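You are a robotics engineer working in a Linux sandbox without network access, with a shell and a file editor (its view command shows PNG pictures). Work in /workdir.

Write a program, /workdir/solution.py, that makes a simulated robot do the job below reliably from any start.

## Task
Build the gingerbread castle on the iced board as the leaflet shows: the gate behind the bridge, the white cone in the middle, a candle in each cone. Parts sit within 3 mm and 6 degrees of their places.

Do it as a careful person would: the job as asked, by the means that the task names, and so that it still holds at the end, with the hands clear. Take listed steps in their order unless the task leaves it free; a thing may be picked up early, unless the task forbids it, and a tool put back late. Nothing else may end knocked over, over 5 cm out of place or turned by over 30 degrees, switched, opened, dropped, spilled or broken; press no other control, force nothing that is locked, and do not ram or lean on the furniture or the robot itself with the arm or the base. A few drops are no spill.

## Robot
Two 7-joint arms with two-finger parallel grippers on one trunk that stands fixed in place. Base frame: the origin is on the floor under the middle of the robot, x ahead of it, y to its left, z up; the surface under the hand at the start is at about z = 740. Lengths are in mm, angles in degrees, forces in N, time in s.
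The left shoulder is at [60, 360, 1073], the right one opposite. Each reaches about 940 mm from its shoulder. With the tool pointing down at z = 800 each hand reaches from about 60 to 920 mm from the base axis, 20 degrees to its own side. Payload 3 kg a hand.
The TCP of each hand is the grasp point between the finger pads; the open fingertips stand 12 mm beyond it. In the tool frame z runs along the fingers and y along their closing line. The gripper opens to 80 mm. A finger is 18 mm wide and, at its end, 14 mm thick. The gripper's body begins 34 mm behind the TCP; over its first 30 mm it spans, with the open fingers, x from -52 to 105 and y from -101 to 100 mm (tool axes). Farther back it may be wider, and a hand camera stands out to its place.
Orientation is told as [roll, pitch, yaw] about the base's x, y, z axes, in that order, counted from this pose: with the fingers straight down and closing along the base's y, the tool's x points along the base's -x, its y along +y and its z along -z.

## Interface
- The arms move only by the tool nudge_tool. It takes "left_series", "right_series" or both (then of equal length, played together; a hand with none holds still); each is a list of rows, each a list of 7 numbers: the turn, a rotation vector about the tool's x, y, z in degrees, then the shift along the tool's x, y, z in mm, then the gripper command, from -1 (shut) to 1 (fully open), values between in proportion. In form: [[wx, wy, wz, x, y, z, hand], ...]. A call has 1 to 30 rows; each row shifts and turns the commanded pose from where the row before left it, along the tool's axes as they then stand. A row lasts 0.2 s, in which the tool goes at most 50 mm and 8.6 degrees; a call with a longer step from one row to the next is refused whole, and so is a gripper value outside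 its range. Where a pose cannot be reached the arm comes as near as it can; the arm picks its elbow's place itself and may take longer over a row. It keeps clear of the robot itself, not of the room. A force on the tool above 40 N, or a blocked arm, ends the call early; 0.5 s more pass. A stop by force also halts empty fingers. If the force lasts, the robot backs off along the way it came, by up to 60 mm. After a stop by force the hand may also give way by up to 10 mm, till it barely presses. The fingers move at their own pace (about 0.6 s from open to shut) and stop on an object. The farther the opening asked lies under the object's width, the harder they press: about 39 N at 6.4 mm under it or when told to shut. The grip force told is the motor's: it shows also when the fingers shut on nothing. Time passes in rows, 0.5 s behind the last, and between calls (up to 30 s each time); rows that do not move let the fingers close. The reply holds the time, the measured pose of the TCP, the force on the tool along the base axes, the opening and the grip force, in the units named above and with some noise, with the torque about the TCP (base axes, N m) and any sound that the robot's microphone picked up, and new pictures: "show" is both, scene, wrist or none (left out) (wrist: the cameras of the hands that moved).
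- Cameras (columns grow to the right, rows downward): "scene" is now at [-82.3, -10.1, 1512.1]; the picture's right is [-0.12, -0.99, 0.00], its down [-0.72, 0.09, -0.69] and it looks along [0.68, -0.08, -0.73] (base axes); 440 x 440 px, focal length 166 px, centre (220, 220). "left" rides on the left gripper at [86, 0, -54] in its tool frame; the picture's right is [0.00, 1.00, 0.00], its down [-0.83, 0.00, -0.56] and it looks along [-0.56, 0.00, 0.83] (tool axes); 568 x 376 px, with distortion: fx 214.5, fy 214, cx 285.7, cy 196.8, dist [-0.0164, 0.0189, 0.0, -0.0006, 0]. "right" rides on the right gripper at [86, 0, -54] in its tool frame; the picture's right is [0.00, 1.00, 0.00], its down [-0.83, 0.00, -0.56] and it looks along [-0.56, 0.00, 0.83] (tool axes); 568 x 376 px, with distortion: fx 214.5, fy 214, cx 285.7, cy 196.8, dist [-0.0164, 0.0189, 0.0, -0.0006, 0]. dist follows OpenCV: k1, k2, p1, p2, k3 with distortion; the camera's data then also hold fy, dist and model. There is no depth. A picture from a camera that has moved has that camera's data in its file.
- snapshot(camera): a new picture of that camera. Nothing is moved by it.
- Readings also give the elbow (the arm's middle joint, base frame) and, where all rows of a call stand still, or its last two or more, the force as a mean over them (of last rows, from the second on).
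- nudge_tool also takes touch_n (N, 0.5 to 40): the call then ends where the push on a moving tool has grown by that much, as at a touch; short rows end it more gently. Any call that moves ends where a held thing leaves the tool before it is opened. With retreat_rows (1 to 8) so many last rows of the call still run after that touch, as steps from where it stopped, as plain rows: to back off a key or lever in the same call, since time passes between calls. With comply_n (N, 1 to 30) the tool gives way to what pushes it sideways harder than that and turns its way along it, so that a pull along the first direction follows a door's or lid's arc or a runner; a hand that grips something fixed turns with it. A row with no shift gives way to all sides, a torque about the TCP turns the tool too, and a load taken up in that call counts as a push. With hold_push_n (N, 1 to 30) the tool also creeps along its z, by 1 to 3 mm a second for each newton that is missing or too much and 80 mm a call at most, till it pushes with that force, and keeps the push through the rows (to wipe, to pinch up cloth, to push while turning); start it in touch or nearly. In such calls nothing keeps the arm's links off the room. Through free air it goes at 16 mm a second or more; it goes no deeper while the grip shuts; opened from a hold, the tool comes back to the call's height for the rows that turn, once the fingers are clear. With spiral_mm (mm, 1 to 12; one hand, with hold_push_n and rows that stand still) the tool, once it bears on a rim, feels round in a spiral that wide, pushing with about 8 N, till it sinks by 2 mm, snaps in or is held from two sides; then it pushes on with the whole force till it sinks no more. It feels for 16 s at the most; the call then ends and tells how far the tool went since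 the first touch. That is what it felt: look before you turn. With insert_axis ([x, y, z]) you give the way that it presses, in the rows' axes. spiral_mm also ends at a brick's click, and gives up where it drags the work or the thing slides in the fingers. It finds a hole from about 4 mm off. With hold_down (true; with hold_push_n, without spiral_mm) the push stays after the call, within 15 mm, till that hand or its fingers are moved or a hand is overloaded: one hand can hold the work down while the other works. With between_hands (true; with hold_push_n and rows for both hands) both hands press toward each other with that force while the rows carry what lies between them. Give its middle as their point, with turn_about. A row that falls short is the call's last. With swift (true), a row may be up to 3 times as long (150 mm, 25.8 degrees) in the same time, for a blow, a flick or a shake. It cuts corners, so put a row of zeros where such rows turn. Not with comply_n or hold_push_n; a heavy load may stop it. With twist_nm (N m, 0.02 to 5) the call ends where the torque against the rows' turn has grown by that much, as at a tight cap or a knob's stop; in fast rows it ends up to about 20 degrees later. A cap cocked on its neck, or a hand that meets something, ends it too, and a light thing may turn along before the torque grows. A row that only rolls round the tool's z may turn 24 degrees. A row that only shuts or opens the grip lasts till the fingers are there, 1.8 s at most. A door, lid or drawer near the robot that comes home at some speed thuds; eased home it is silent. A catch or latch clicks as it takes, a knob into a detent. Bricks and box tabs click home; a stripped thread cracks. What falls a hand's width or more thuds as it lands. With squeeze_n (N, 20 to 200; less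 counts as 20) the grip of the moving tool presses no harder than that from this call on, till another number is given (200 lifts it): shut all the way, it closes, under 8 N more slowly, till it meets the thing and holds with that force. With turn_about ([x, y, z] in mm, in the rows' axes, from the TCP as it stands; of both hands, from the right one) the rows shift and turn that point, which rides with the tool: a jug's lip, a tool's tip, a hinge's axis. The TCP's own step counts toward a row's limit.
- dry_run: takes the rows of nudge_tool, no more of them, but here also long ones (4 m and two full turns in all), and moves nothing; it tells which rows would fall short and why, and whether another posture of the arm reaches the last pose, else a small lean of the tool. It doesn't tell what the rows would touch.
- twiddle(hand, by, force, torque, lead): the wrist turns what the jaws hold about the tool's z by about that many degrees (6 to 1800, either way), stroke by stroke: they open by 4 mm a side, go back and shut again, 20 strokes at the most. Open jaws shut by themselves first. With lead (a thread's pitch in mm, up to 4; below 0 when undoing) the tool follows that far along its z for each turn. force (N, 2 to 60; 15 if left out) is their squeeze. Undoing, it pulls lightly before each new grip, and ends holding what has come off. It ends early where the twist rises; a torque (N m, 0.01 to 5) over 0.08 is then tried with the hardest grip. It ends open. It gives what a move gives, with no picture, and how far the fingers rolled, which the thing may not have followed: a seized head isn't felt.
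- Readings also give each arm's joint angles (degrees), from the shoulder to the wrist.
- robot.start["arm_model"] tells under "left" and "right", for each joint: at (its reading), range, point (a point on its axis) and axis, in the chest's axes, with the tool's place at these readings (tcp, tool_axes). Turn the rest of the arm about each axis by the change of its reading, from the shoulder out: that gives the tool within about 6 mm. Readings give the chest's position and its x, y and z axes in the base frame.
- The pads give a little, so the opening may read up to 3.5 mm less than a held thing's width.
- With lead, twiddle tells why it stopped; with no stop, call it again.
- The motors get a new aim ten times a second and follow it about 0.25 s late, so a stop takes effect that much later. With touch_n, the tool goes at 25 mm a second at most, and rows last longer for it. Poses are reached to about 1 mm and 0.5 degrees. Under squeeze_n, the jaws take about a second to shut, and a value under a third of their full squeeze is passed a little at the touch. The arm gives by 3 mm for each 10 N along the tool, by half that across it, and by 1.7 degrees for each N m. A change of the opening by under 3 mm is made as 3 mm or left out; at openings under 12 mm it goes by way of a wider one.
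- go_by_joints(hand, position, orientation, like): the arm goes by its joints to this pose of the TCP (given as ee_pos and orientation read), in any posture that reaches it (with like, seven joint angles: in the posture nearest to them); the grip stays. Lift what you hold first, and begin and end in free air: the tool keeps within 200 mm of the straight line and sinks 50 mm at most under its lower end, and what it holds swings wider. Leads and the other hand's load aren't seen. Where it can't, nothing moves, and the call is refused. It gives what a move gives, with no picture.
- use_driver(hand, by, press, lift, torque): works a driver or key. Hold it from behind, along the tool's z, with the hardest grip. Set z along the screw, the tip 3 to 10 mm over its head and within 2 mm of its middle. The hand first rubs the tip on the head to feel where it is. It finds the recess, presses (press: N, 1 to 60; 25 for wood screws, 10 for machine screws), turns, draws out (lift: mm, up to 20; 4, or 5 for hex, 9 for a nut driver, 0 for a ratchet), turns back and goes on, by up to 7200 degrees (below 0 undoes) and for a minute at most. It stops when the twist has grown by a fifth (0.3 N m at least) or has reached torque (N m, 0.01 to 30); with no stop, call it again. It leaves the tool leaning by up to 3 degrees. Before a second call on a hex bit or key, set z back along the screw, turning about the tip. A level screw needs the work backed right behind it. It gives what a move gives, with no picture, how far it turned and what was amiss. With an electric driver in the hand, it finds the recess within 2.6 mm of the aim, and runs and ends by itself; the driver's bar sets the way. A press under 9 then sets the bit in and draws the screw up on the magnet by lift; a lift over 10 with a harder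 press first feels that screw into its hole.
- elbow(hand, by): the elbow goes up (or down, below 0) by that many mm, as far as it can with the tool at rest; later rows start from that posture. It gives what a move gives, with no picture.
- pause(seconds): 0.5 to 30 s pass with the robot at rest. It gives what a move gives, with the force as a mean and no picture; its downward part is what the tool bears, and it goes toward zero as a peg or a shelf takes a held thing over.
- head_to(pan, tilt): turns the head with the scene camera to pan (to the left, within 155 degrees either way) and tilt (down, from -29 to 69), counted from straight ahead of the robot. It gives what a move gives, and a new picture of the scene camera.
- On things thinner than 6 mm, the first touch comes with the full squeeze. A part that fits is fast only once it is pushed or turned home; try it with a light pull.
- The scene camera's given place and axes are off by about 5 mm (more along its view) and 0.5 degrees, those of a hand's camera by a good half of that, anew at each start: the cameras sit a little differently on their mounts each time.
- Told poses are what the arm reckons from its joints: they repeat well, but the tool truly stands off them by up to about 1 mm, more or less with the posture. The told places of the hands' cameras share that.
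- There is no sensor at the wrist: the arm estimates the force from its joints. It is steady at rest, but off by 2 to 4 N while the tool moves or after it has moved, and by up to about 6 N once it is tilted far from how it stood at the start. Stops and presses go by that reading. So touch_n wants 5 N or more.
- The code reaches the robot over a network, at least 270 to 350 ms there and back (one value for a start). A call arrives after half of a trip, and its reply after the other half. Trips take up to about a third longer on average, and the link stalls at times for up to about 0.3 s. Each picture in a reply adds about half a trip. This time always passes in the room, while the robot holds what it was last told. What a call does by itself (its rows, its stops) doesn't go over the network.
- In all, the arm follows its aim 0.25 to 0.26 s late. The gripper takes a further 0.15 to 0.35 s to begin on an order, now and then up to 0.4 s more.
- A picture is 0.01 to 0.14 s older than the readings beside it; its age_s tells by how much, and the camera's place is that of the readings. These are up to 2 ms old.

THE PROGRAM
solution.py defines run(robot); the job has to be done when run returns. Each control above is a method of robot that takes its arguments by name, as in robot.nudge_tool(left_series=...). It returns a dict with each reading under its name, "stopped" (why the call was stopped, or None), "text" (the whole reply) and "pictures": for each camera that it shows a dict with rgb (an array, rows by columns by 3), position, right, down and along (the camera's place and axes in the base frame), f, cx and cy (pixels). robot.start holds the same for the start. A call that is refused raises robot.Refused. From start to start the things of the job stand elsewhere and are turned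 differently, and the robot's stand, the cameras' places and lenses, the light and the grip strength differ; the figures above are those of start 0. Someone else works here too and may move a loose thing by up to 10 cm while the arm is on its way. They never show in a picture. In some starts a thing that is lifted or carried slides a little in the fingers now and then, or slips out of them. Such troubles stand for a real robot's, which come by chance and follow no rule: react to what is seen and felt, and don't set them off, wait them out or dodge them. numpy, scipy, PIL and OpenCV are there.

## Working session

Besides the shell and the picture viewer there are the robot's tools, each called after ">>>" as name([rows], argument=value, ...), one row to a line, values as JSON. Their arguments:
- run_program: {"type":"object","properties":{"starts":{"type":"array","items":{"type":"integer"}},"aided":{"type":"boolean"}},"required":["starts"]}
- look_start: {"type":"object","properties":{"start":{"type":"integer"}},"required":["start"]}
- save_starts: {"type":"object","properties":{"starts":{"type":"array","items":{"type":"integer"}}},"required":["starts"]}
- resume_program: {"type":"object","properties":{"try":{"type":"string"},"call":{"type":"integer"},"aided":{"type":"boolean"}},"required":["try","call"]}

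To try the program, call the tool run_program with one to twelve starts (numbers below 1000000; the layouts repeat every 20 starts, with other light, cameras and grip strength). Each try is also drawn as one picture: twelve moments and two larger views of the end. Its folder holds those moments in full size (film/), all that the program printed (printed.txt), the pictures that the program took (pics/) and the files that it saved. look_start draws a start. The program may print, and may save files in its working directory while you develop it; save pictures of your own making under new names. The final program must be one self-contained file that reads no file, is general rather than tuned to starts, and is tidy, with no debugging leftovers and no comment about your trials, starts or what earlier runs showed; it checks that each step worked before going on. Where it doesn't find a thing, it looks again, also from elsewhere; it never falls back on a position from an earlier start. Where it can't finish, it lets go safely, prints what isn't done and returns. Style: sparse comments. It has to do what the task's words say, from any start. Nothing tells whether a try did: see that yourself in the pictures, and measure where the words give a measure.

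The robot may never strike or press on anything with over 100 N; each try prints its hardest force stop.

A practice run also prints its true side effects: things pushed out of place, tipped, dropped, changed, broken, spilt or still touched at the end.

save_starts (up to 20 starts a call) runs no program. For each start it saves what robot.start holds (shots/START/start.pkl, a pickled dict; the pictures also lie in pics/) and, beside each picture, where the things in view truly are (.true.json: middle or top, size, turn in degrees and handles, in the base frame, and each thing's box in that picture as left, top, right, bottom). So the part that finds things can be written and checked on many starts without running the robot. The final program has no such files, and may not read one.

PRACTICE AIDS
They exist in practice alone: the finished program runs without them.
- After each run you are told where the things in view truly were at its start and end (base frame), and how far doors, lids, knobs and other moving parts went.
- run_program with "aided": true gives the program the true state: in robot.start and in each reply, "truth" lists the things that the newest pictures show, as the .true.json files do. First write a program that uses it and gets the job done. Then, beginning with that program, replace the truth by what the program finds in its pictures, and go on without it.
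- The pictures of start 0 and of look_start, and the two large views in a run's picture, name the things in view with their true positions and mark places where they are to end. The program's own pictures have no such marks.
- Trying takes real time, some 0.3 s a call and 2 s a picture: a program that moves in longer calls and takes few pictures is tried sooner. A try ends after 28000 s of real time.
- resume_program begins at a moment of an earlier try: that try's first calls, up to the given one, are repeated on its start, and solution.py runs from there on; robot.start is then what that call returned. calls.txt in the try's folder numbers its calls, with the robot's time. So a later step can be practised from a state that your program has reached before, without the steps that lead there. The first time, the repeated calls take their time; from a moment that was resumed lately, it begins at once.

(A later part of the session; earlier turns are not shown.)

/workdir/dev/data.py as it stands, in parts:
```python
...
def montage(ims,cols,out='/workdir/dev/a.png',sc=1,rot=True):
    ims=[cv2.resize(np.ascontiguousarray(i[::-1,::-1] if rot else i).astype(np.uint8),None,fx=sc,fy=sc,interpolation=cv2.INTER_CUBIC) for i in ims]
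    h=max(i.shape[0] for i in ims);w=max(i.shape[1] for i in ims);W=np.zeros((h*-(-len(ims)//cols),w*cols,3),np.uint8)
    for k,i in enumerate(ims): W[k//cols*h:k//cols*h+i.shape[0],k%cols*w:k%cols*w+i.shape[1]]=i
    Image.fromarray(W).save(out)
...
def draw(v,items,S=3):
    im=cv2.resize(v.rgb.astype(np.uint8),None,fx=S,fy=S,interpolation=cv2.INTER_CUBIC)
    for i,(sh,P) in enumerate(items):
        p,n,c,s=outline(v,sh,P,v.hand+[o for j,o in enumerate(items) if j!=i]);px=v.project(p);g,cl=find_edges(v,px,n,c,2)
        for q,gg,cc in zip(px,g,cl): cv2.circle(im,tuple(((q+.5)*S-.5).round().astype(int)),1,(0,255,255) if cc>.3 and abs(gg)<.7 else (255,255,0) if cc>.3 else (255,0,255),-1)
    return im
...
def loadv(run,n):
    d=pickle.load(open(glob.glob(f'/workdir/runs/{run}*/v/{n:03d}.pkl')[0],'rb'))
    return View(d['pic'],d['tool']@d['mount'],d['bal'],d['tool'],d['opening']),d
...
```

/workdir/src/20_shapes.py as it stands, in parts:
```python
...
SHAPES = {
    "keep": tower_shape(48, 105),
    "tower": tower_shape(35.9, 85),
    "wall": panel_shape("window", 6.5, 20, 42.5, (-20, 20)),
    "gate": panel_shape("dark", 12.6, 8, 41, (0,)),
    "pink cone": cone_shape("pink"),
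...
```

```bash
cd /workdir && cat src/70_build.py; cat dev/hook.py; cat dev/data.py; cat mk.sh
```

```text
# ---------------------------------------------------------------- the job

HELD = (0.5, 0.4, 0.4, 0.4, 0.6, 0.5)
SLID = (1.5, 0.4, 3, 0.4, 4, 0.5)
NUDGES = [(0, 0), (0, 0), (0, 1.2), (0, -1.2), (1.2, 0), (-1.2, 0), (1.3, 1.3), (-1.3, -1.3), (1.3, -1.3), (-1.3, 1.3)]


class Builder(Scene):
    def __init__(self, robot):
        super().__init__(robot)
        self.failures = collections.Counter()
        self.job = None

    def burden(self, arm, thing, grasp):
        return 3 * max(0, self.failures[arm, thing.kind, grasp] - 1) + 0.5 * arm.parked

    def rests(self, thing, near):
        """Free poses on the trays where a part can be left, the nearest first."""
        part = PARTS[thing.kind]
        if part.socket:
            poses, room = [pose for kind, pose in self.sockets if PARTS[kind].socket == part.socket], 3
        else:
            yaws = [0] if part.symmetry > 4 else range(0, 360 // part.symmetry, 45)
            plain = [tray for tray in self.trays if all(np.linalg.norm((tray - p)[:3, 3]) > 200 for _, p in self.sockets)]
            spots = list(itertools.product(np.linspace(-114, 114, 7), np.linspace(-90, 90, 7), [TRAY - TABLE]))
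            poses, room = [tray @ frame(spot, yaw) for tray in plain for spot in spots for yaw in yaws], 25
        poses.sort(key=lambda pose: np.linalg.norm((pose - near)[:3, 3]))
        return (pose for pose in poses if gap_between(thing.shape, pose, self.bodies(thing), room) >= room)

    def plan_direct(self, things, target):
        best = Transfer(np.inf)
        for thing in things:
            plan = plan_transfer(self.arms, thing, [target], self.obstacles(thing), self.burden, best.cost)
            best = plan if plan.arm else best
        return best

    def plan_relay(self, things, target, onward):
        """A transfer to a free spot of a tray; with onward, one from where the part can be taken to target."""
        best = Transfer(np.inf)
        for thing in things:
            others, patience = self.obstacles(thing), 16
            if best.cost < 6 or not self.plan_direct([thing], thing.pose).arm:
                continue
            for rest in itertools.islice(self.rests(thing, target), 96):
                more, patience = 0.0, patience - (best.arm is not None)
                if onward:
                    more = plan_transfer(self.arms, Thing(thing.kind, rest), [target], others, self.burden, best.cost).cost
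                first = plan_transfer(self.arms, thing, [rest], others, self.burden, best.cost - more) if more < best.cost else best
                if first.cost + more < best.cost:
                    best = dataclasses.replace(first, cost=first.cost + more)
                if best.cost < 6 or not patience:
                    break
        return best

    def plan_clearing(self, things):
        """A transfer that takes a close neighbour away from one of the things."""
        pairs = [(other.middle - thing.middle, other) for thing in things for other in self.loose if other not in things]
        for offset, other in sorted(pairs, key=lambda pair: np.linalg.norm(pair[0])):
            if np.linalg.norm(offset) < 100 and self.failures[other] < 2:
                plan = self.plan_relay([other], shifted(other.pose, 100 * unit(offset)), False)
                if plan.arm:
                    return plan
        return Transfer(np.inf)

    def plan(self, place):
        """A transfer that the arm can follow: to the place, or to a tray where that has to come first."""
        target = self.board @ place.pose
        things = self.in_the_way(place)[:1] or [t for t in self.loose if t.kind == place.kind]
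        fitting = things[0].kind == place.kind
        for _ in range(12):
            plan = self.plan_direct(things if fitting else [], target)
            plan.place = place
            if plan.cost > (100 if PARTS[place.kind].socket else 30):
                relay = self.plan_relay(things, target, fitting)
                plan = relay if relay.cost + 15 < plan.cost else plan
            plan = plan if plan.arm else self.plan_clearing(things)
            if not plan.arm:
                break
            self.make_way(plan.arm)
            ends = [[shifted(s.tool, UP * 130), s.tool, shifted(s.tool, UP * 130)] for s in (plan.pick, plan.put)]
            if plan.arm.can_follow(ends[0] + ends[1]):
                return plan
            self.failures[plan.arm, plan.thing.kind, plan.grasp] += 6
        raise Trouble(f"there is no way to bring a {place.kind} to its place")

    def confirm(self, thing, view):
        near = self.refit([view], thing, (0.5, 0.5, 0.5, 0.02, 0.02, 0.7), (3, 2))
        wide = self.refit([view], thing, (3, 3, 0.6, 0.02, 0.02, 1.5), (8, 4, 2.5, 2))
        fit = wide if wide.share > near.share + 0.1 else near
        if fit.extent > 12:
            if fit.share < 0.25:
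                self.lose(thing)
                raise Trouble(f"the {thing.kind} is not where it was")
            thing.pose = fit.pose

    def expect_all(self, view, but=None):
        for gone in self.review([view], but):
            raise Trouble(f"a {gone.kind} is not where it was")

    def pick(self, plan):
        arm, thing, part = plan.arm, plan.thing, PARTS[plan.thing.kind]
        thing.pose, grasp = plan.pick.pose, part.grasps[plan.grasp]
        self.rise(arm)
        arm.asked = part.before
        clear = max(thing.top + 32, *(t.top + 22 for t in self.loose))
        self.travel(arm, at_height(thing.pose @ grasp, clear))
        view = arm.look()
        self.confirm(thing, view)
        self.expect_all(view, thing)
        goal = thing.pose @ grasp
        if not arm.reach(at_height(goal, clear - 10), goal):
            arm.move(at_height(arm.tool, clear), pace=15)
            self.lose(thing)
            raise Trouble(f"the hand met something on its way to the {thing.kind}")
        self.confirm(thing, arm.look())
        off = untwist(inverse(arm.tool) @ thing.pose @ grasp)
        if np.linalg.norm(off[:3]) > 4:
            raise Trouble(f"the {thing.kind} is not between the fingers")
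        arm.set_opening(0)
        if abs(arm.opening - part.width + 1) > 3:
            arm.set_opening(part.before)
            self.lose(thing)
            raise Trouble(f"the {thing.kind} was not gripped")
        arm.load, arm.hold = thing, twist(off * (1, 0, 1, 0, 1, 0)) @ inverse(grasp)
        arm.move(shifted(arm.tool, UP * 20), pace=8)

    def follow_load(self, arm, view):
        """Finds how the load sits in the hand; it may have slid down between the fingers."""
        thing, about = arm.load, frame(arm.tool[:3, 3], arm.angles(arm.tool)[2])

        def fit_at(drop, sigma, reaches):
            return Fit([view], [(thing.shape, shifted(thing.pose, -UP * drop))], sigma, self.obstacles(thing), reaches, about)
        fit = fit_at(0, HELD, (3, 2))
        if fit.share < 0.75:
            slid = max((fit_at(drop, SLID, (6, 3, 2)) for drop in range(-6, 34, 3)), key=lambda fit: fit.share)
            if slid.share > max(0.4 + fit.share / 2, fit.share + 0.15):
                fit, thing.pose, arm.hold = slid, slid.pose, inverse(arm.tool) @ slid.pose
        if fit.share < 0.2 and presence([view], *thing.body, [])[0] < 0.6:
            raise Trouble(f"the {thing.kind} is not seen in the hand")

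    def align(self, arm, target, place, height):
        """Holds the load at about that height over its target, and gives the target as last seen."""
        on_board = inverse(self.board) @ target
        for _ in range(6):
            view = arm.look()
            self.follow_load(arm, view)
            if place:
                self.follow_board([view])
                target = self.board @ on_board
            if place and place.kind == "candle":
                cone = self.refit([view], place.on[0].thing, (1.5, 1.5, 0.3, 0.02, 0.02, 1), (3, 2, 2))
                target = shifted(target, (cone.pose - target)[:3, 3] * (1, 1, 0) * cone.plain)
            off = untwist(inverse(target) @ arm.load.pose)
            beside = np.linalg.norm(off[:2])
            if abs(off[2] - height) < 8 and beside < 2 and np.linalg.norm(off[3:]) < 1.5:
                return target
            goal = shifted(target, UP * height) @ inverse(arm.hold)
            if beside > 20:
                self.travel(arm, goal, short=True)
                continue
            way = [at_height(goal, max(goal[2, 3], arm.tool[2, 3]))] * int(beside > 4)
            way += [shifted(goal, UP * 20)] * int(off[2] > height + 30)
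            if way:
                arm.move(*way, pace=25)
            if not arm.reach(goal):
                arm.move(shifted(arm.tool, UP * 20), pace=8)
        raise Trouble(f"the {arm.load.kind} does not come to rest over its place")

    def lower(self, arm, target, entry):
        """Lowers the load into its seat, as far as the hand has room, and tells whether it got there."""
        thing, part = arm.load, PARTS[arm.load.kind]
        seated = target @ inverse(arm.hold)
        short, gap = room_for(seated, part.after, self.obstacles(thing), part.slack)
        if gap < 1:
            raise Trouble(f"the hand has no room to set the {thing.kind} in")
        goal = shifted(seated, UP * (short or -1.5))
        if arm.reach(shifted(seated, UP * (entry + 5))):
            arm.move(shifted(seated, UP * (entry + 2.5)), pace=5)
            for force in part.pushes:
                last = shifted(goal, UP * max(0, arm.tool[2, 3] - goal[2, 3] - 1))
                arm.feel(last, goal, force=force, pace=2 if entry < 20 else 4)
                if (arm.tool - seated)[2, 3] < short + part.leeway:
                    return True
        arm.move(at_height(arm.tool, max(seated[2, 3] + entry + 12, arm.tool[2, 3] + 8)), pace=8)
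        return False

    def put(self, arm, target, place=None):
        thing, part = arm.load, PARTS[arm.load.kind]
        entry = part.entry if place else part.socket
        for attempt in range(6):
            if attempt % 2 == 0:
                self.travel(arm, shifted(target, UP * (entry + 14)) @ inverse(arm.hold), short=True)
            target = self.align(arm, target, place, entry + 12)
            nudge = NUDGES[self.failures[place or thing] % len(NUDGES)]
            self.failures[place or thing] += 1
            if self.lower(arm, target @ frame((*nudge, 0)), entry):
                break
        else:
            raise Trouble(f"the {thing.kind} does not go in")
        arm.load, thing.pose, thing.place = None, target, place
        if place:
            place.thing = thing
            self.unchecked.append(place)
        arm.set_opening(part.after)
        arm.move(shifted(arm.tool, UP * 12), at_height(arm.tool, max(thing.top + 32, arm.tool[2, 3] + 20)), pace=15)
        view = arm.look()
        if place:
            self.follow_board([view])
            place.close_ups = [view] * (thing.kind == "bridge")
        self.expect_all(view)

    def aside(self, arm):
        """The stance in which the load can be left on a tray."""
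        thing, part = arm.load, PARTS[arm.load.kind]
        best = Stance(np.inf)
        for rest in itertools.islice(self.rests(thing, thing.pose), 200):
            other = stance(arm, part, rest, inverse(arm.hold), part.after, self.obstacles(thing), part.slack, best.cost)
            best = other if other.cost < best.cost else best
        if best.pose is None:
            raise Trouble(f"there is no room to set the {thing.kind} down")
        return best

    def let_go(self, arm):
        """Lowers the load by feel alone, over a free spot if there is one, and opens the hand."""
        thing = arm.load
        with contextlib.suppress(Trouble):
            self.travel(arm, self.aside(arm).tool, short=True)
        arm.feel(at_height(arm.tool, TABLE), pace=5, force=8)
        arm.load = None
        self.lose(thing)
        arm.set_opening(PARTS[thing.kind].after)

    def free_hands(self, setbacks):
        """Deals with a load left in a hand; the more setbacks it has had, the less is asked."""
        for arm in self.arms:
            thing, arm.load = arm.load, None
            if thing:
                arm.set_opening(0)
                if arm.opening < 2.5:
                    self.lose(thing)
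                    continue
                arm.load, place = thing, self.job.place
                if setbacks < 2 and place:
                    self.put(arm, self.board @ self.job.seat, place)
                elif setbacks < 4:
                    self.put(arm, self.aside(arm).pose)
                else:
                    self.let_go(arm)

    def in_the_way(self, place):
        return [t for t in self.loose if gap_between(SHAPES[place.kind], self.board @ place.pose, [t.body]) < 5]

    def next_place(self):
        def order(place):
            x, _, z = (self.board @ place.pose)[:3, 3]
            return place.step, round(z - self.board[2, 3], -1), not self.in_the_way(place), -x
        return min((p for p in self.places if not p.thing), key=order, default=None)

    def work(self):
        """Sets the parts in, and looks the castle over after each step of the leaflet."""
        while (place := self.next_place()) or self.unchecked:
            if self.unchecked and (not place or place.step > self.unchecked[-1].step):
                self.inspect()
            elif self.lacking() - self.unfound or not any(t.kind == place.kind for t in self.loose):
                self.find_lacking()
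            else:
                self.job = self.plan(place)
                self.job.seat = inverse(self.board) @ self.job.put.pose
                self.pick(self.job)
                self.put(self.job.arm, self.job.put.pose, self.job.place)
                self.job = None

    def build(self):
        setbacks = collections.Counter()
        while sum(setbacks.values()) < 30 and max(setbacks.values(), default=0) < 5:
            try:
                self.get_to_know()
                self.free_hands(self.job.setbacks if self.job else 0)
                return self.work()
            except Trouble as trouble:
                print(f"Setback: {trouble}.")
                setbacks[str(trouble), sum(p.thing is not None for p in self.places)] += 1
                if self.job:
                    self.job.setbacks += 1
                    self.failures[self.job.arm, self.job.thing.kind, self.job.grasp] += 1

    def finish(self):
        """Leaves the hands empty and clear, and says what is not done."""
        for setbacks in (2, 4):
            with contextlib.suppress(Trouble):
                self.free_hands(setbacks)
        for arm in self.arms if self.room else ():
            with contextlib.suppress(Trouble):
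                self.park(arm)
        missing = collections.Counter(p.kind for p in self.places if not p.thing)
        if missing:
            print("Not done, not in place:", ", ".join(f"{n} x {kind}" for kind, n in missing.items()))
        else:
            print("The castle is built" + (", but its last parts are not checked." if self.unchecked else "."))


def run(robot):
    builder = Builder(robot)
    builder.build()
    builder.finish()


# ================================================================ development logging
import resource, pickle, time, os, traceback
np.set_printoptions(precision=1, suppress=True, linewidth=200)
_LOG = open('log.txt', 'w'); _N = [0, 0]; _B = []; _LAST = {}
def say(*a): print(*a, file=_LOG, flush=True)
def _truth(kind, at):
    names = {'keep': 'big ginger', 'tower': 'grooved', 'panel': 'panel', 'bridge': 'bridge', 'pink cone': 'pink', 'white cone': 'white', 'candle': 'candle', 'board': 'board'}
    ts = [t for t in _LAST.get('truth') or [] if names[kind] in t['name']]
    if not ts: return ''
    t = min(ts, key=lambda t: np.linalg.norm(np.array(t['centre']) - at))
    return 'T(d%s yaw%g tilt%g)' % (np.array(t['centre']) - at, t['yaw'], t['tilt'])
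_send = Arm.send
class _Spy:
    def __init__(s, r): s._r = r; s.n = 0
    def __getattr__(s, k):
        f = getattr(s._r, k)
        if k in ('start', 'Refused'): return f
        def g(**a):
            s.n += 1; r = f(**a); _LAST['raw'] = r; return r
        return g
def send(self, rows, **o):
    try: r = _send(self, rows, **o); _N[0] += 1
    except Trouble:
        r = _LAST['raw']; say('    SLIP call', self.robot.n, self.tool[:3, 3], np.array(self.angles(self.tool)[:3]), 't=%.0f' % r['clock'], r['stopped'], [l for l in r['text'].split('\n') if 'sound' in l.lower()]); raise
    if r.get('truth') and o.get('show'): _LAST['truth'] = r['truth']
    _LAST['r'] = r
    extra = [l for l in r['text'].split('\n') if any(w in l.lower() for w in ('sound', 'hear', 'short', 'reach', 'thud'))]
    if r['stopped'] or extra: say('    stop', self.name, str(r['stopped']).split('; the commanded')[0].replace('the force on the tool changed by as much as was asked','touch'), extra, r[self.name + '_ft_force'], 't=%.0f' % r['clock'], self.tool[:3, 3], 'open', self.opening)
    return r
Arm.send = send
_look = Arm.look
def look(self):
    v = _look(self); _N[1] += 1; b = _B[0]; r = _LAST['r']
    os.makedirs('v', exist_ok=True)
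    pickle.dump(dict(pic=r['pictures'][self.name], arm=self.name, tool=self.tool, mount=self.mount, bal=self.balance, opening=self.opening, board=b.board, truth=r.get('truth'), trays=b.trays, sockets=b.sockets,
                     things=[(t.kind, t.pose, b.places.index(t.place) if t.place else None, t is self.load) for t in b.things], clock=r['clock']), open('v/%03d.pkl' % _N[1], 'wb'))
    say('  look', _N[1], self.name, self.tool[:3, 3], np.array(self.angles(self.tool)[:3]), 'open %.1f t=%.0f' % (self.opening, r['clock']), 'elb', np.array(r[self.name + '_elbow']).round())
    return v
Arm.look = look
_fit = Fit.__init__; _QUIET = [0]
def fit(self, views, bodies, *a, **k):
    _fit(self, views, bodies, *a, **k); shape = bodies[0][0]
    if not _QUIET[0]:
        kind = 'board' if shape is BOARD else [n for n, s in SHAPES.items() if s is shape][0].replace('wall', 'panel').replace('gate', 'panel')
        at = apply(self.pose, shape.middle + ((0, 0, -6) if kind == 'board' else 0))
        say('      fit', kind, self.shift, 'q%.2f n%d' % (self.share, self.extent), 'sd', self.doubt, _truth(kind, at), *(['lens', untwist(self.lens)] if k.get('lens_sigma') else []))
Fit.__init__ = fit
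_search = Builder.search
def search(self, *a, **k):
    _QUIET[0] += 1; t = time.process_time()
    try: r = _search(self, *a, **k)
    finally: _QUIET[0] -= 1
    say('  search %.1fs' % (time.process_time() - t), [(t.kind, *map(int, t.pose[:3, 3]), int(heading(t.pose[:, 0])), int(tilt(t.pose))) for t in r[0]], 'unsure', [t.kind for t in r[1]])
    return r
Builder.search = search
_review = Builder.review
def review(self, *a, **k):
    _QUIET[0] += 1
    try: r = _review(self, *a, **k)
    finally: _QUIET[0] -= 1
    if r: say('  GONE', [(t.kind, t.pose[:3, 3]) for t in r])
    return r
Builder.review = review
_plan = Builder.plan
def save(b):
    os.makedirs('s', exist_ok=True)
    pickle.dump(dict(board=b.board, room=vars(b.room), sites=b.sites, trays=b.trays, traces=b.traces, arms=[(a.mount, a.balance, a.asked) for a in b.arms],
        things=[(t.kind, t.pose, b.places.index(t.place) if t.place else None) for t in b.things], sockets=b.sockets), open('s/%07.1f.pkl' % _LAST['r']['clock'], 'wb'))
_move = Arm.move
def move(self, *path, **k):
    _move(self, *path, **k)
    if k.get('pace') == 5: say('    near err', (self.tool - path[-1])[:3, 3], untwist(inverse(path[-1]) @ self.tool)[3:])
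Arm.move = move
def plan(self, place):
    t = time.process_time(); save(self); p = _plan(self, place); d = p.place
    say('PLAN', self.places.index(place), place.kind, p.arm.name, 'direct' if d else 'RELAY', 'cost %.1f' % p.cost, 'grasp', p.grasp, np.array(p.arm.angles(p.pick.tool)[1:3]), np.array(p.arm.angles(p.put.tool)[1:3]), 'short %.1f' % p.put.short, '%.1fs' % (time.process_time() - t))
    return p
Builder.plan = plan
_feel = Arm.feel
def feel(self, *path, **k):
    r = _feel(self, *path, **k); say('    feel', r, 'err', (self.tool - path[-1])[:3, 3], untwist(inverse(path[-1]) @ self.tool)[3:], 'F', _LAST['r'][self.name + '_ft_force']); return r
Arm.feel = feel
_fl = Builder.follow_load
def fl(self, arm, view):
    h = arm.hold; _QUIET[0] += 1
    try: _fl(self, arm, view)
    finally: _QUIET[0] -= 1
    if h is not arm.hold: say('    SLID', arm.load.kind, untwist(inverse(h) @ arm.hold))
    Fit([view], [arm.load.body], HELD, self.obstacles(arm.load), (3, 2))
Builder.follow_load = fl
_vf = Builder.verify
def vf(self, thing, views, marks):
    P, pl = thing.pose, thing.place; _QUIET[0] += 1
    try: r = _vf(self, thing, views, marks)
    finally: _QUIET[0] -= 1
    if not thing.place: say('  ASKEW', self.places.index(pl), thing.kind, untwist(inverse(P) @ thing.pose), _truth(thing.kind.replace('wall', 'panel').replace('gate', 'panel'), apply(P, thing.shape.middle)))
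    return r
Builder.verify = vf
_sp = Builder.search_places
def sp(self, views):
    n = len(self.things); _QUIET[0] += 1
    try: _sp(self, views)
    finally: _QUIET[0] -= 1
    for t in self.things[n:]: say('  ADOPT', t.kind, t.pose[:3, 3], t.place is not None)
Builder.search_places = sp
_tr = Trouble.__init__
def tr(self, *a): say('TROUBLE', *a, 'call', _B[0].robot.n); _tr(self, *a)
Trouble.__init__ = tr
_init = Builder.__init__
def init(self, robot): _init(self, _Spy(robot)); _B.append(self)
Builder.__init__ = init
_run = run
def run(robot):
    try: _run(robot)
    except Exception: say(traceback.format_exc()); print(traceback.format_exc()[-600:])
    print('calls', _N, 'clock', _LAST['r']['clock'], 'cpu %.0f' % time.process_time(), 'MB', resource.getrusage(resource.RUSAGE_SELF).ru_maxrss // 1024)
import sys,glob,pickle,re,numpy as np
for f in sorted(glob.glob('/workdir/src/[0-9]*.py')): exec(compile(open(f).read(),f,'exec'))
from PIL import Image
NOM=np.eye(4);NOM[:3,:3]=np.array([[0,1,0],[-.8272,0,-.562],[-.562,0,.8272]]).T;NOM[:3,3]=[86,0,-54]
KIND={'big gingerbread tower':'keep','grooved gingerbread tower':'tower','gingerbread gate panel':'gate','gingerbread window panel':'wall','chocolate bridge':'bridge','pink wafer cone':'pink cone','white wafer cone':'white cone','birthday candle':'candle','iced cake board':'board'}
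def toolof(r,h):
    a=r[h+'_orientation'];return frame(r[h+'_ee_pos'],a[2],a[1],a[0])@TOOL_DOWN
def truthof(L):
    T={}
    for l in L:
        for t in l[2].get('truth',[]): T[(t['name'],tuple(t['centre']))]=t
    out=[]
    for t in T.values():
        k=KIND[t['name']];P=frame([*t['centre'][:2],t['foot_top_z'][0]],t['yaw'])
        if k=='board': P=at_height(P,758)@frame([0,22,0])
        out.append((k,P))
    return out
def shape(k): return BOARD if k=='board' else SHAPES[k]
PAL={'green':(0,120,0),'icing':(0,110,0),'blue':(0,80,255),'crust':(255,60,0),'wafer':(220,200,0),'pink':(255,0,200),'cocoa':(0,200,200),'white':(90,90,90),'window':(0,0,255)}
def classpic(v): return np.clip(sum(v.maps[k][...,None]*np.array(c) for k,c in PAL.items()),0,255).astype(np.uint8)
def montage(ims,cols,out='/workdir/dev/a.png',sc=1,rot=True):
    ims=[cv2.resize(np.ascontiguousarray(i[::-1,::-1] if rot else i).astype(np.uint8),None,fx=sc,fy=sc,interpolation=cv2.INTER_CUBIC) for i in ims]
    h=max(i.shape[0] for i in ims);w=max(i.shape[1] for i in ims);W=np.zeros((h*-(-len(ims)//cols),w*cols,3),np.uint8)
    for k,i in enumerate(ims): W[k//cols*h:k//cols*h+i.shape[0],k%cols*w:k%cols*w+i.shape[1]]=i
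    Image.fromarray(W).save(out)
def loadrun(d): return pickle.load(open(f'/workdir/runs/{d}/log.pkl','rb'))
def viewof(l,mount=NOM,bal=NEUTRAL):
    n,c,r,last=l;tool=toolof(last,c);return View(r['pictures'][c],tool@mount,bal,tool,last[c+'_opening'])
def greenbal(vs):
    x=np.vstack([v.rgb[v.maps['icing']>.9] for v in vs]);return np.median(chroma(x),axis=1)-GREEN,np.median(x.mean(1))
np.set_printoptions(precision=2,suppress=True,linewidth=200)
def draw(v,items,S=3):
    im=cv2.resize(v.rgb.astype(np.uint8),None,fx=S,fy=S,interpolation=cv2.INTER_CUBIC)
    for i,(sh,P) in enumerate(items):
        p,n,c,s=outline(v,sh,P,v.hand+[o for j,o in enumerate(items) if j!=i]);px=v.project(p);g,cl=find_edges(v,px,n,c,2)
        for q,gg,cc in zip(px,g,cl): cv2.circle(im,tuple(((q+.5)*S-.5).round().astype(int)),1,(0,255,255) if cc>.3 and abs(gg)<.7 else (255,255,0) if cc>.3 else (255,0,255),-1)
    return im
def calibrate(L,h,T,sel=('cal',)):
    vs=[viewof(l) for l in L if l[1]==h and l[0] in sel];bal=greenbal(vs)
    for v in vs:v.set_balance(bal)
    B=[P for k,P in T if k=='board'][0]
    f=Fit(vs,[(BOARD,B)],(20,20,.3,.05,.05,5),[],reaches=(10,10,6,4,2.5,2,2),lens_sigma=(4,4,6,.7,.7,.7))
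    return f,bal,vs,B
def sub(f,a,b):
    f='/workdir/src/'+f if '/' not in f else f
    s=open(f).read();assert s.count(a)==1,(f,a,s.count(a));open(f,'w').write(s.replace(a,b))
def loadv(run,n):
    d=pickle.load(open(glob.glob(f'/workdir/runs/{run}*/v/{n:03d}.pkl')[0],'rb'))
    return View(d['pic'],d['tool']@d['mount'],d['bal'],d['tool'],d['opening']),d
def itemsof(d): return [(SHAPES[k],P) for k,P,_,_ in d['things']]+[(BOARD,d['board'])]
class _R:
    class Refused(Exception): pass
def mkbuilder(start):
    r=_R();r.start=pickle.load(open(f'/workdir/shots/{start%20}/start.pkl','rb'));b=Builder(r);b.find_board();return b
def builder(run,n):
    v,d=loadv(run,n);b=mkbuilder(int(glob.glob(f'/workdir/runs/{run}*')[0].split('start')[-1]));b.board=d['board'];b.trays=d.get('trays',[]);b.sockets=d.get('sockets',[])
    for k,P,pl,_ in d['things']:
        t=Thing(k,P);b.things.append(t)
        if pl is not None: t.place=b.places[pl];t.place.thing=t
    return b
#!/bin/bash
# mk.sh [final]
cd /workdir; cat src/[0-9]*.py > solution.py
[ "$1" = final ] || cat dev/hook.py >> solution.py
python3 -m py_compile solution.py && wc -l solution.py; rm -rf __pycache__
```

```bash
cd /workdir; grep -n "PLAN 9 " runs/018_start141/log.txt | head; awk '/PLAN 9 /{f=1} f{print; n++} n>62{exit}' runs/018_start141/log.txt | cut -c1-190
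```

```text
209:PLAN 9 bridge left direct cost 17.2 grasp 20 [-20.   -7.5] [-20.  -10.1] short 3.6 1.6s
232:PLAN 9 bridge left direct cost 19.7 grasp 21 [-20.  -52.5] [-20.  -10.1] short 3.6 0.9s
PLAN 9 bridge left direct cost 17.2 grasp 20 [-20.   -7.5] [-20.  -10.1] short 3.6 1.6s
  look 67 left [594.7 166.7 822.2] [ -0.1 -20.   -7.4] open 47.0 t=540 elb [ 250.  268. 1322.]
      fit bridge [ 0.1 -0.  -0.4 -0.  -0.  -0.1] q0.71 n90 sd [0.1 0.4 0.3 0.  0.  0.4] 
      fit bridge [ 0.   0.2 -0.5 -0.  -0.   0. ] q0.73 n90 sd [0.1 0.6 0.4 0.  0.  0.5] 
    feel False err [-0.4  0.3  0.1] [ 0.  -0.  -0.2] F [0.5, 0.5, 0.1]
  look 68 left [594.3 166.8 761.5] [ -0.1 -20.   -7.4] open 47.0 t=544 elb [ 285.  248. 1282.]
      fit bridge [0. 0. 0. 0. 0. 0.] q0.00 n0 sd [0.5 0.5 0.5 0.  0.  0.7] 
      fit bridge [0. 0. 0. 0. 0. 0.] q0.00 n0 sd [3.  3.  0.6 0.  0.  1.5] 
  look 69 left [ 533.9 -121.   919.2] [  0.1 -20.4 -10. ] open 28.9 t=554 elb [ 194.  193. 1319.]
TROUBLE the bridge is not seen in the hand call 259
  look 70 left [ 533.  -121.   919.2] [  0.  -19.9 -10. ] open 28.9 t=558 elb [ 195.  194. 1320.]
TROUBLE the bridge is not seen in the hand call 262
  look 71 left [686.7 245.4 917.8] [ -0.3 -20.1 -52.1] open 28.9 t=566 elb [ 251.  332. 1337.]
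    SLID bridge [-0.   0.6 -3.3 -1.7 -0.   0. ]
      fit bridge [-0.  0. -0. -0. -0.  0.] q0.60 n59 sd [0.2 0.3 0.2 0.3 0.5 0.4] 
    feel False err [ 0.1 -0.7  1.1] [-0.1  0.1 -0.1] F [1.1, 0.1, 0.5]
  look 72 left [685.7 245.2 778. ] [  0.1 -21.6 -52.4] open 28.9 t=571 elb [ 322.  340. 1267.]
      fit bridge [ 0.   0.1 -0.   0.  -0.   0. ] q0.61 n59 sd [0.2 0.3 0.2 0.3 0.5 0.4] 
    feel False err [ 0.4  0.9 -0.1] [ 0.4 -0.3  0.2] F [0.4, 0.5, 0.4]
    near err [ 0.1 -0.7 -0.2] [-0.1  0.1 -0. ]
    stop left stopped in row 3 (left hand): touch [] [-0.4, 0.4, 1.0] t=576 [685.8 245.7 764.7] open 28.9
    feel True err [ 0.1 -0.2  1.1] [-0.1  0.1 -0.1] F [-0.4, 0.4, 1.0]
  look 73 left [685.  245.7 792.1] [  0.1 -21.6 -52.4] open 36.9 t=580 elb [ 315.  340. 1276.]
PLAN 9 bridge left direct cost 19.7 grasp 21 [-20.  -52.5] [-20.  -10.1] short 3.6 0.9s
  look 74 left [683.1 249.7 822.2] [  0.2 -19.9 -52.5] open 47.9 t=588 elb [ 295.  317. 1295.]
      fit bridge [-0.1 -0.2 -0.5 -0.  -0.  -0. ] q0.77 n90 sd [0.1 0.4 0.3 0.  0.  0.4] 
      fit bridge [-0.1 -0.3 -0.5 -0.  -0.   0. ] q0.77 n90 sd [0.1 0.5 0.4 0.  0.  0.5] 
    feel False err [0.1 0.7 0.6] [-0.1  0.  -0.1] F [0.7, 0.8, 0.6]
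  look 75 left [683.1 249.9 762.2] [  0.2 -19.9 -52.5] open 47.9 t=593 elb [ 326.  321. 1259.]
      fit bridge [-0.  -0.1 -0.2  0.  -0.   0.1] q0.50 n81 sd [0.1 0.4 0.2 0.  0.  0.4] 
      fit bridge [-0.1 -0.2 -0.2  0.  -0.   0.2] q0.49 n82 sd [0.2 0.7 0.2 0.  0.  0.5] 
  look 76 left [ 525.7 -119.6  922. ] [ -0.1 -19.8 -10.7] open 29.1 t=604 elb [ 176.  183. 1322.]
    SLID bridge [-0.1 -1.2  0.1 -5.2  0.  -0. ]
      fit bridge [-0.1  0.  -0.  -0.   0.  -0. ] q0.52 n55 sd [0.3 0.4 0.1 0.3 0.5 0.5] 
      fit board [-0.1 -0.  -0.4  0.  -0.   0. ] q0.71 n661 sd [0.1 0.1 0.2 0.1 0.1 0.1] 
    feel False err [-0.6  0.3  0.2] [-0.2 -0.   0. ] F [1.3, 0.1, -0.2]
  look 77 left [ 525.8 -119.3  788.2] [  0.2 -25.1 -10.1] open 29.1 t=610 elb [ 192.  119. 1249.]
      fit bridge [-0.  -0.1 -0.2  0.1  0.  -0. ] q0.16 n55 sd [0.4 0.4 0.3 0.4 0.6 0.5] 
      fit board [-0.2  0.2 -0.1 -0.  -0.   0. ] q0.47 n302 sd [0.1 0.1 0.1 0.1 0.1 0.1] 
    feel False err [ 0.2 -0.9 -0.3] [-0.2 -0.   0.1] F [0.4, -0.1, -2.1]
    near err [ 0.2  0.4 -0.2] [ 0.2 -0.1 -0.1]
    feel False err [ 0.2 -0.1  0.6] [-0.2  0.3 -0. ] F [0.4, -0.1, -0.9]
  look 78 left [ 526.6 -119.7  799.3] [  0.1 -24.8 -10. ] open 37.1 t=619 elb [ 191.  124. 1257.]
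      fit board [-0.1  0.1 -0.2  0.   0.   0. ] q0.55 n451 sd [0.1 0.1 0.1 0.1 0.1 0.1] 
  look 79 right [ 562.2 -160.1  978.5] [ 0.   0.1 21.8] open 79.6 t=629 elb [ 165. -323. 1380.]
  look 80 right [ 620.2 -171.3  986.9] [-0.1 10.1 86.7] open 79.6 t=634 elb [ 214. -315. 1358.]
  look 81 right [ 598.4 -112.4  986. ] [ -0.    9.9 -43.3] open 79.6 t=640 elb [ 210. -302. 1357.]
      fit board [ 0.2 -0.3  0.2  0.1 -0.  -0. ] q0.71 n2639 sd [0.1 0.1 0.1 0.1 0.1 0. ] 
PLAN 13 pink cone right direct cost 0.0 grasp 0 [ 0. 90.] [-0.  64.9] short 0.0 1.8s
  look 82 right [506.7  86.5 826.1] [-0.1 -0.1 90. ] open 44.5 t=656 elb [ 251. -204. 1288.]
      fit pink cone [ 0.6 -0.   0.4  0.   0.   0. ] q0.58 n132 sd [0.3 0.1 0.4 0.  0.  0. ] 
      fit pink cone [ 1.2 -0.   0.1  0.   0.  -0. ] q0.62 n132 sd [0.4 0.1 0.5 0.  0.  0. ] 
    feel False err [ 0.6 -0.3 -0.5] [ 0.1 -0.1  0. ] F [0.3, 0.3, -0.1]
  look 83 right [507.6  86.5 762.1] [-0.1 -0.1 90. ] open 44.5 t=661 elb [ 271. -187. 1252.]
      fit pink cone [ 0.1 -0.   0.3 -0.   0.   0. ] q0.66 n106 sd [0.3 0.1 0.3 0.  0.  0. ] 
      fit pink cone [ 0.  -0.   0.4 -0.   0.   0. ] q0.66 n106 sd [0.4 0.1 0.3 0.  0.  0. ] 
  look 84 right [695.7 -85.3 919.9] [-0.4 -0.4 65.4] open 31.1 t=670 elb [ 286. -266. 1289.]
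      fit pink cone [-0.1 -0.   0.1  0.   0.   0. ] q0.87 n75 sd [0.3 0.1 0.3 0.3 0.5 0.5] 
      fit board [ 0.1 -0.2 -0.2  0.1 -0.   0. ] q0.70 n549 sd [0.1 0.1 0.2 0.1 0.1 0.1] 
    feel False err [-0.1 -0.1  0. ] [0.  0.3 0.1] F [2.1, -0.1, 0.1]
  look 85 right [694.1 -87.  874.7] [-0.1  0.2 64.9] open 31.1 t=675 elb [ 299. -261. 1272.]
      fit pink cone [-0.2 -0.   0.1  0.1 -0.   0. ] q0.88 n75 sd [0.3 0.2 0.3 0.3 0.5 0.5] 
      fit board [-0.1  0.1 -0.1  0.1 -0.  -0. ] q0.60 n464 sd [0.1 0.1 0.1 0.1 0.1 0.1] 
```

```bash
cd /workdir && grep -h -A1 -B3 "SLIP" runs/01[3578]_*/log.txt runs/016*/log.txt | cut -c1-200
```

```text
      fit panel [-0.1  0.  -0.  -0.  -0.  -0. ] q0.83 n68 sd [0.5 0.3 0.4 0.2 0.6 0.3] T(d[-0.  -0.8  0. ] yaw176 tilt1)
      fit board [-0.1  0.   0.  -0.1 -0.  -0. ] q0.75 n782 sd [0.1 0.1 0.2 0.1 0.1 0. ] T(d[-0.  -0.3 -0. ] yaw-94 tilt0)
TROUBLE the wall has slipped out of the hand call 227
    SLIP call 227 [666.5 -89.4 926.8] [ 0.   1.7 -4.2] t=483 stopped in row 2 (right hand): the held thing left the tool; the commanded pose is now the measured one []
  look 63 right [ 569.3 -132.   953.2] [ 0.1 -5.  24.3] open 79.9 t=487 elb [ 179. -313. 1373.]
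--
      fit panel [-0.  -0.   0.1  0.  -0.  -0. ] q0.89 n87 sd [0.3 0.2 0.3 0.2 0.5 0.2] T(d[-0.4 -0.2 -0.4] yaw-169 tilt0)
      fit board [-0.2 -0.3  0.5 -0.  -0.  -0. ] q0.73 n768 sd [0.1 0.1 0.2 0.1 0.1 0.1] T(d[-0.4 -0.  -0.5] yaw-79 tilt0)
TROUBLE the wall has slipped out of the hand call 206
    SLIP call 206 [639.9 -17.9 934. ] [ 0.   0.5 10.5] t=429 stopped in row 6 (right hand): the held thing left the tool; the commanded pose is now the measured one []
  look 57 right [549.1 -71.6 952.7] [ 0.3 -4.9 30.4] open 79.7 t=433 elb [ 184. -302. 1370.]
--
      fit panel [-0.  -0.1  0.1  0.  -0.  -0.2] q0.68 n164 sd [0.4 0.1 0.5 0.  0.  0.1] T(d[-0.5 -0.3 -0. ] yaw-91 tilt0)
      fit panel [-0.9 -0.1  0.2  0.   0.  -0.1] q0.68 n160 sd [1.  0.1 0.5 0.  0.  0.1] T(d[-0.5  0.6 -0.2] yaw-91 tilt0)
TROUBLE the wall has slipped out of the hand call 162
    SLIP call 162 [ 619.2 -359.2  881.3] [ 0.  -0.3 89.4] t=345 stopped in row 4 (right hand): the held thing left the tool; the commanded pose is now the measured one []
  look 46 right [ 514.1 -358.6  953. ] [ 0.1 -5.   0.3] open 79.8 t=351 elb [ 102. -356. 1397.]
```

```bash
cd /workdir && cat > dev/t.py <<'E'
exec(open('dev/data.py').read())
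ims=[]
for n in (67,68,69,71,75,77):
    v,d=loadv('018_start141',n)
    im=draw(v,[(SHAPES[k],P) for k,P,_,_ in d['things'] if k=='bridge'],2)
    ims.append(im[100:560,300:840])
montage(ims,3)
E
python3 dev/t.py; grep -h -B4 -A2 "slipped\|left the tool" runs/01[4-8]*/log.txt | grep -v "fit " | cut -c1-220 | head -40
```

```text
    stop left None ['heard: crash'] [-0.9, -0.8, -0.6] t=101 [673.8 156.3 956.7] open 55.1
DROP keep [673.8 156.3 956.7] call 40
TROUBLE the keep has slipped out of the hand call 41
    SLIP call 41 [673.8 156.3 956.5] [  0.    0.1 -97.5] t=104 None []
  look 15 left [574.5 189.4 953.3] [  0.1  -5.3 -18.6] open 80.2 t=108 elb [ 168.  320. 1379.]
--
    stop right None ['heard: thud'] [0.2, 0.5, 0.3] t=144 [694.8 -87.3 958.8] open 42.9
DROP tower [694.8 -87.3 958.8] call 58
TROUBLE the tower has slipped out of the hand call 59
    SLIP call 59 [694.7 -87.3 958.8] [-0.2  0.  79.8] t=146 None []
  look 20 right [ 598.  -128.5  952.7] [-0.3 -4.9 23.2] open 80.2 t=152 elb [ 198. -303. 1363.]
--
    stop right None ['heard: thud'] [1.6, 0.6, -0.2] t=188 [666.5 -42.  958. ] open 42.9
DROP tower [666.5 -42.  958. ] call 77
TROUBLE the tower has slipped out of the hand call 78
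    SLIP call 78 [666.5 -42.  957.9] [ -0.1   0.2 100.5] t=191 None []
  look 25 right [573.5 -90.5 953.1] [ 0.4 -4.9 27.8] open 80.2 t=196 elb [ 191. -297. 1366.]
--
  look 29 left [606.3 255.7 807.2] [ 0.   0.2 -7.4] open 58.1 t=222 elb [ 270.  297. 1315.]
DROP tower [606.3 256.  943.5] call 95
TROUBLE the tower has slipped out of the hand call 96
    SLIP call 96 [606.3 256.  943.3] [-0.  -0.1 -7.4] t=230 None []
  look 30 left [503.2 238.  952.8] [  0.1  -4.9 -10.8] open 80.2 t=234 elb [ 107.  353. 1396.]
--
    stop left None ['heard: thud'] [-1.2, -0.4, -0.3] t=270 [ 551.1 -187.8  895.4] open 42.9
DROP tower [ 551.1 -187.8  895.4] call 113
TROUBLE the tower has slipped out of the hand call 114
    SLIP call 114 [ 550.5 -187.6  895.4] [  0.2  -0.1 -10.4] t=272 None []
  look 36 right [ 451.2 -222.   953.4] [ 0.3 -5.1 19.4] open 80.2 t=281 elb [  61. -351. 1399.]
--
  look 41 right [ 681.9 -149.   938.8] [-0.1 -0.5 79.8] open 6.1 t=314 elb [ 270. -310. 1318.]
DROP wall [ 683.8 -148.   908.2] call 135
TROUBLE the wall has slipped out of the hand call 136
    SLIP call 136 [ 683.9 -148.   908.3] [-0.1 -0.5 79.8] t=320 None []
  look 42 right [ 585.  -181.7  953.5] [-0.3 -4.8 19.1] open 79.4 t=324 elb [ 180. -322. 1374.]
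--
  look 46 right [ 567.  -441.2  790.1] [ 0.3 -0.4 88.8] open 28.1 t=348 elb [ 267. -386. 1324.]
DROP wall [ 566.2 -440.6  940.3] call 151
TROUBLE the wall has slipped out of the hand call 152
    SLIP call 152 [ 566.2 -440.6  940.1] [ 0.1 -0.4 88.8] t=355 None []
```

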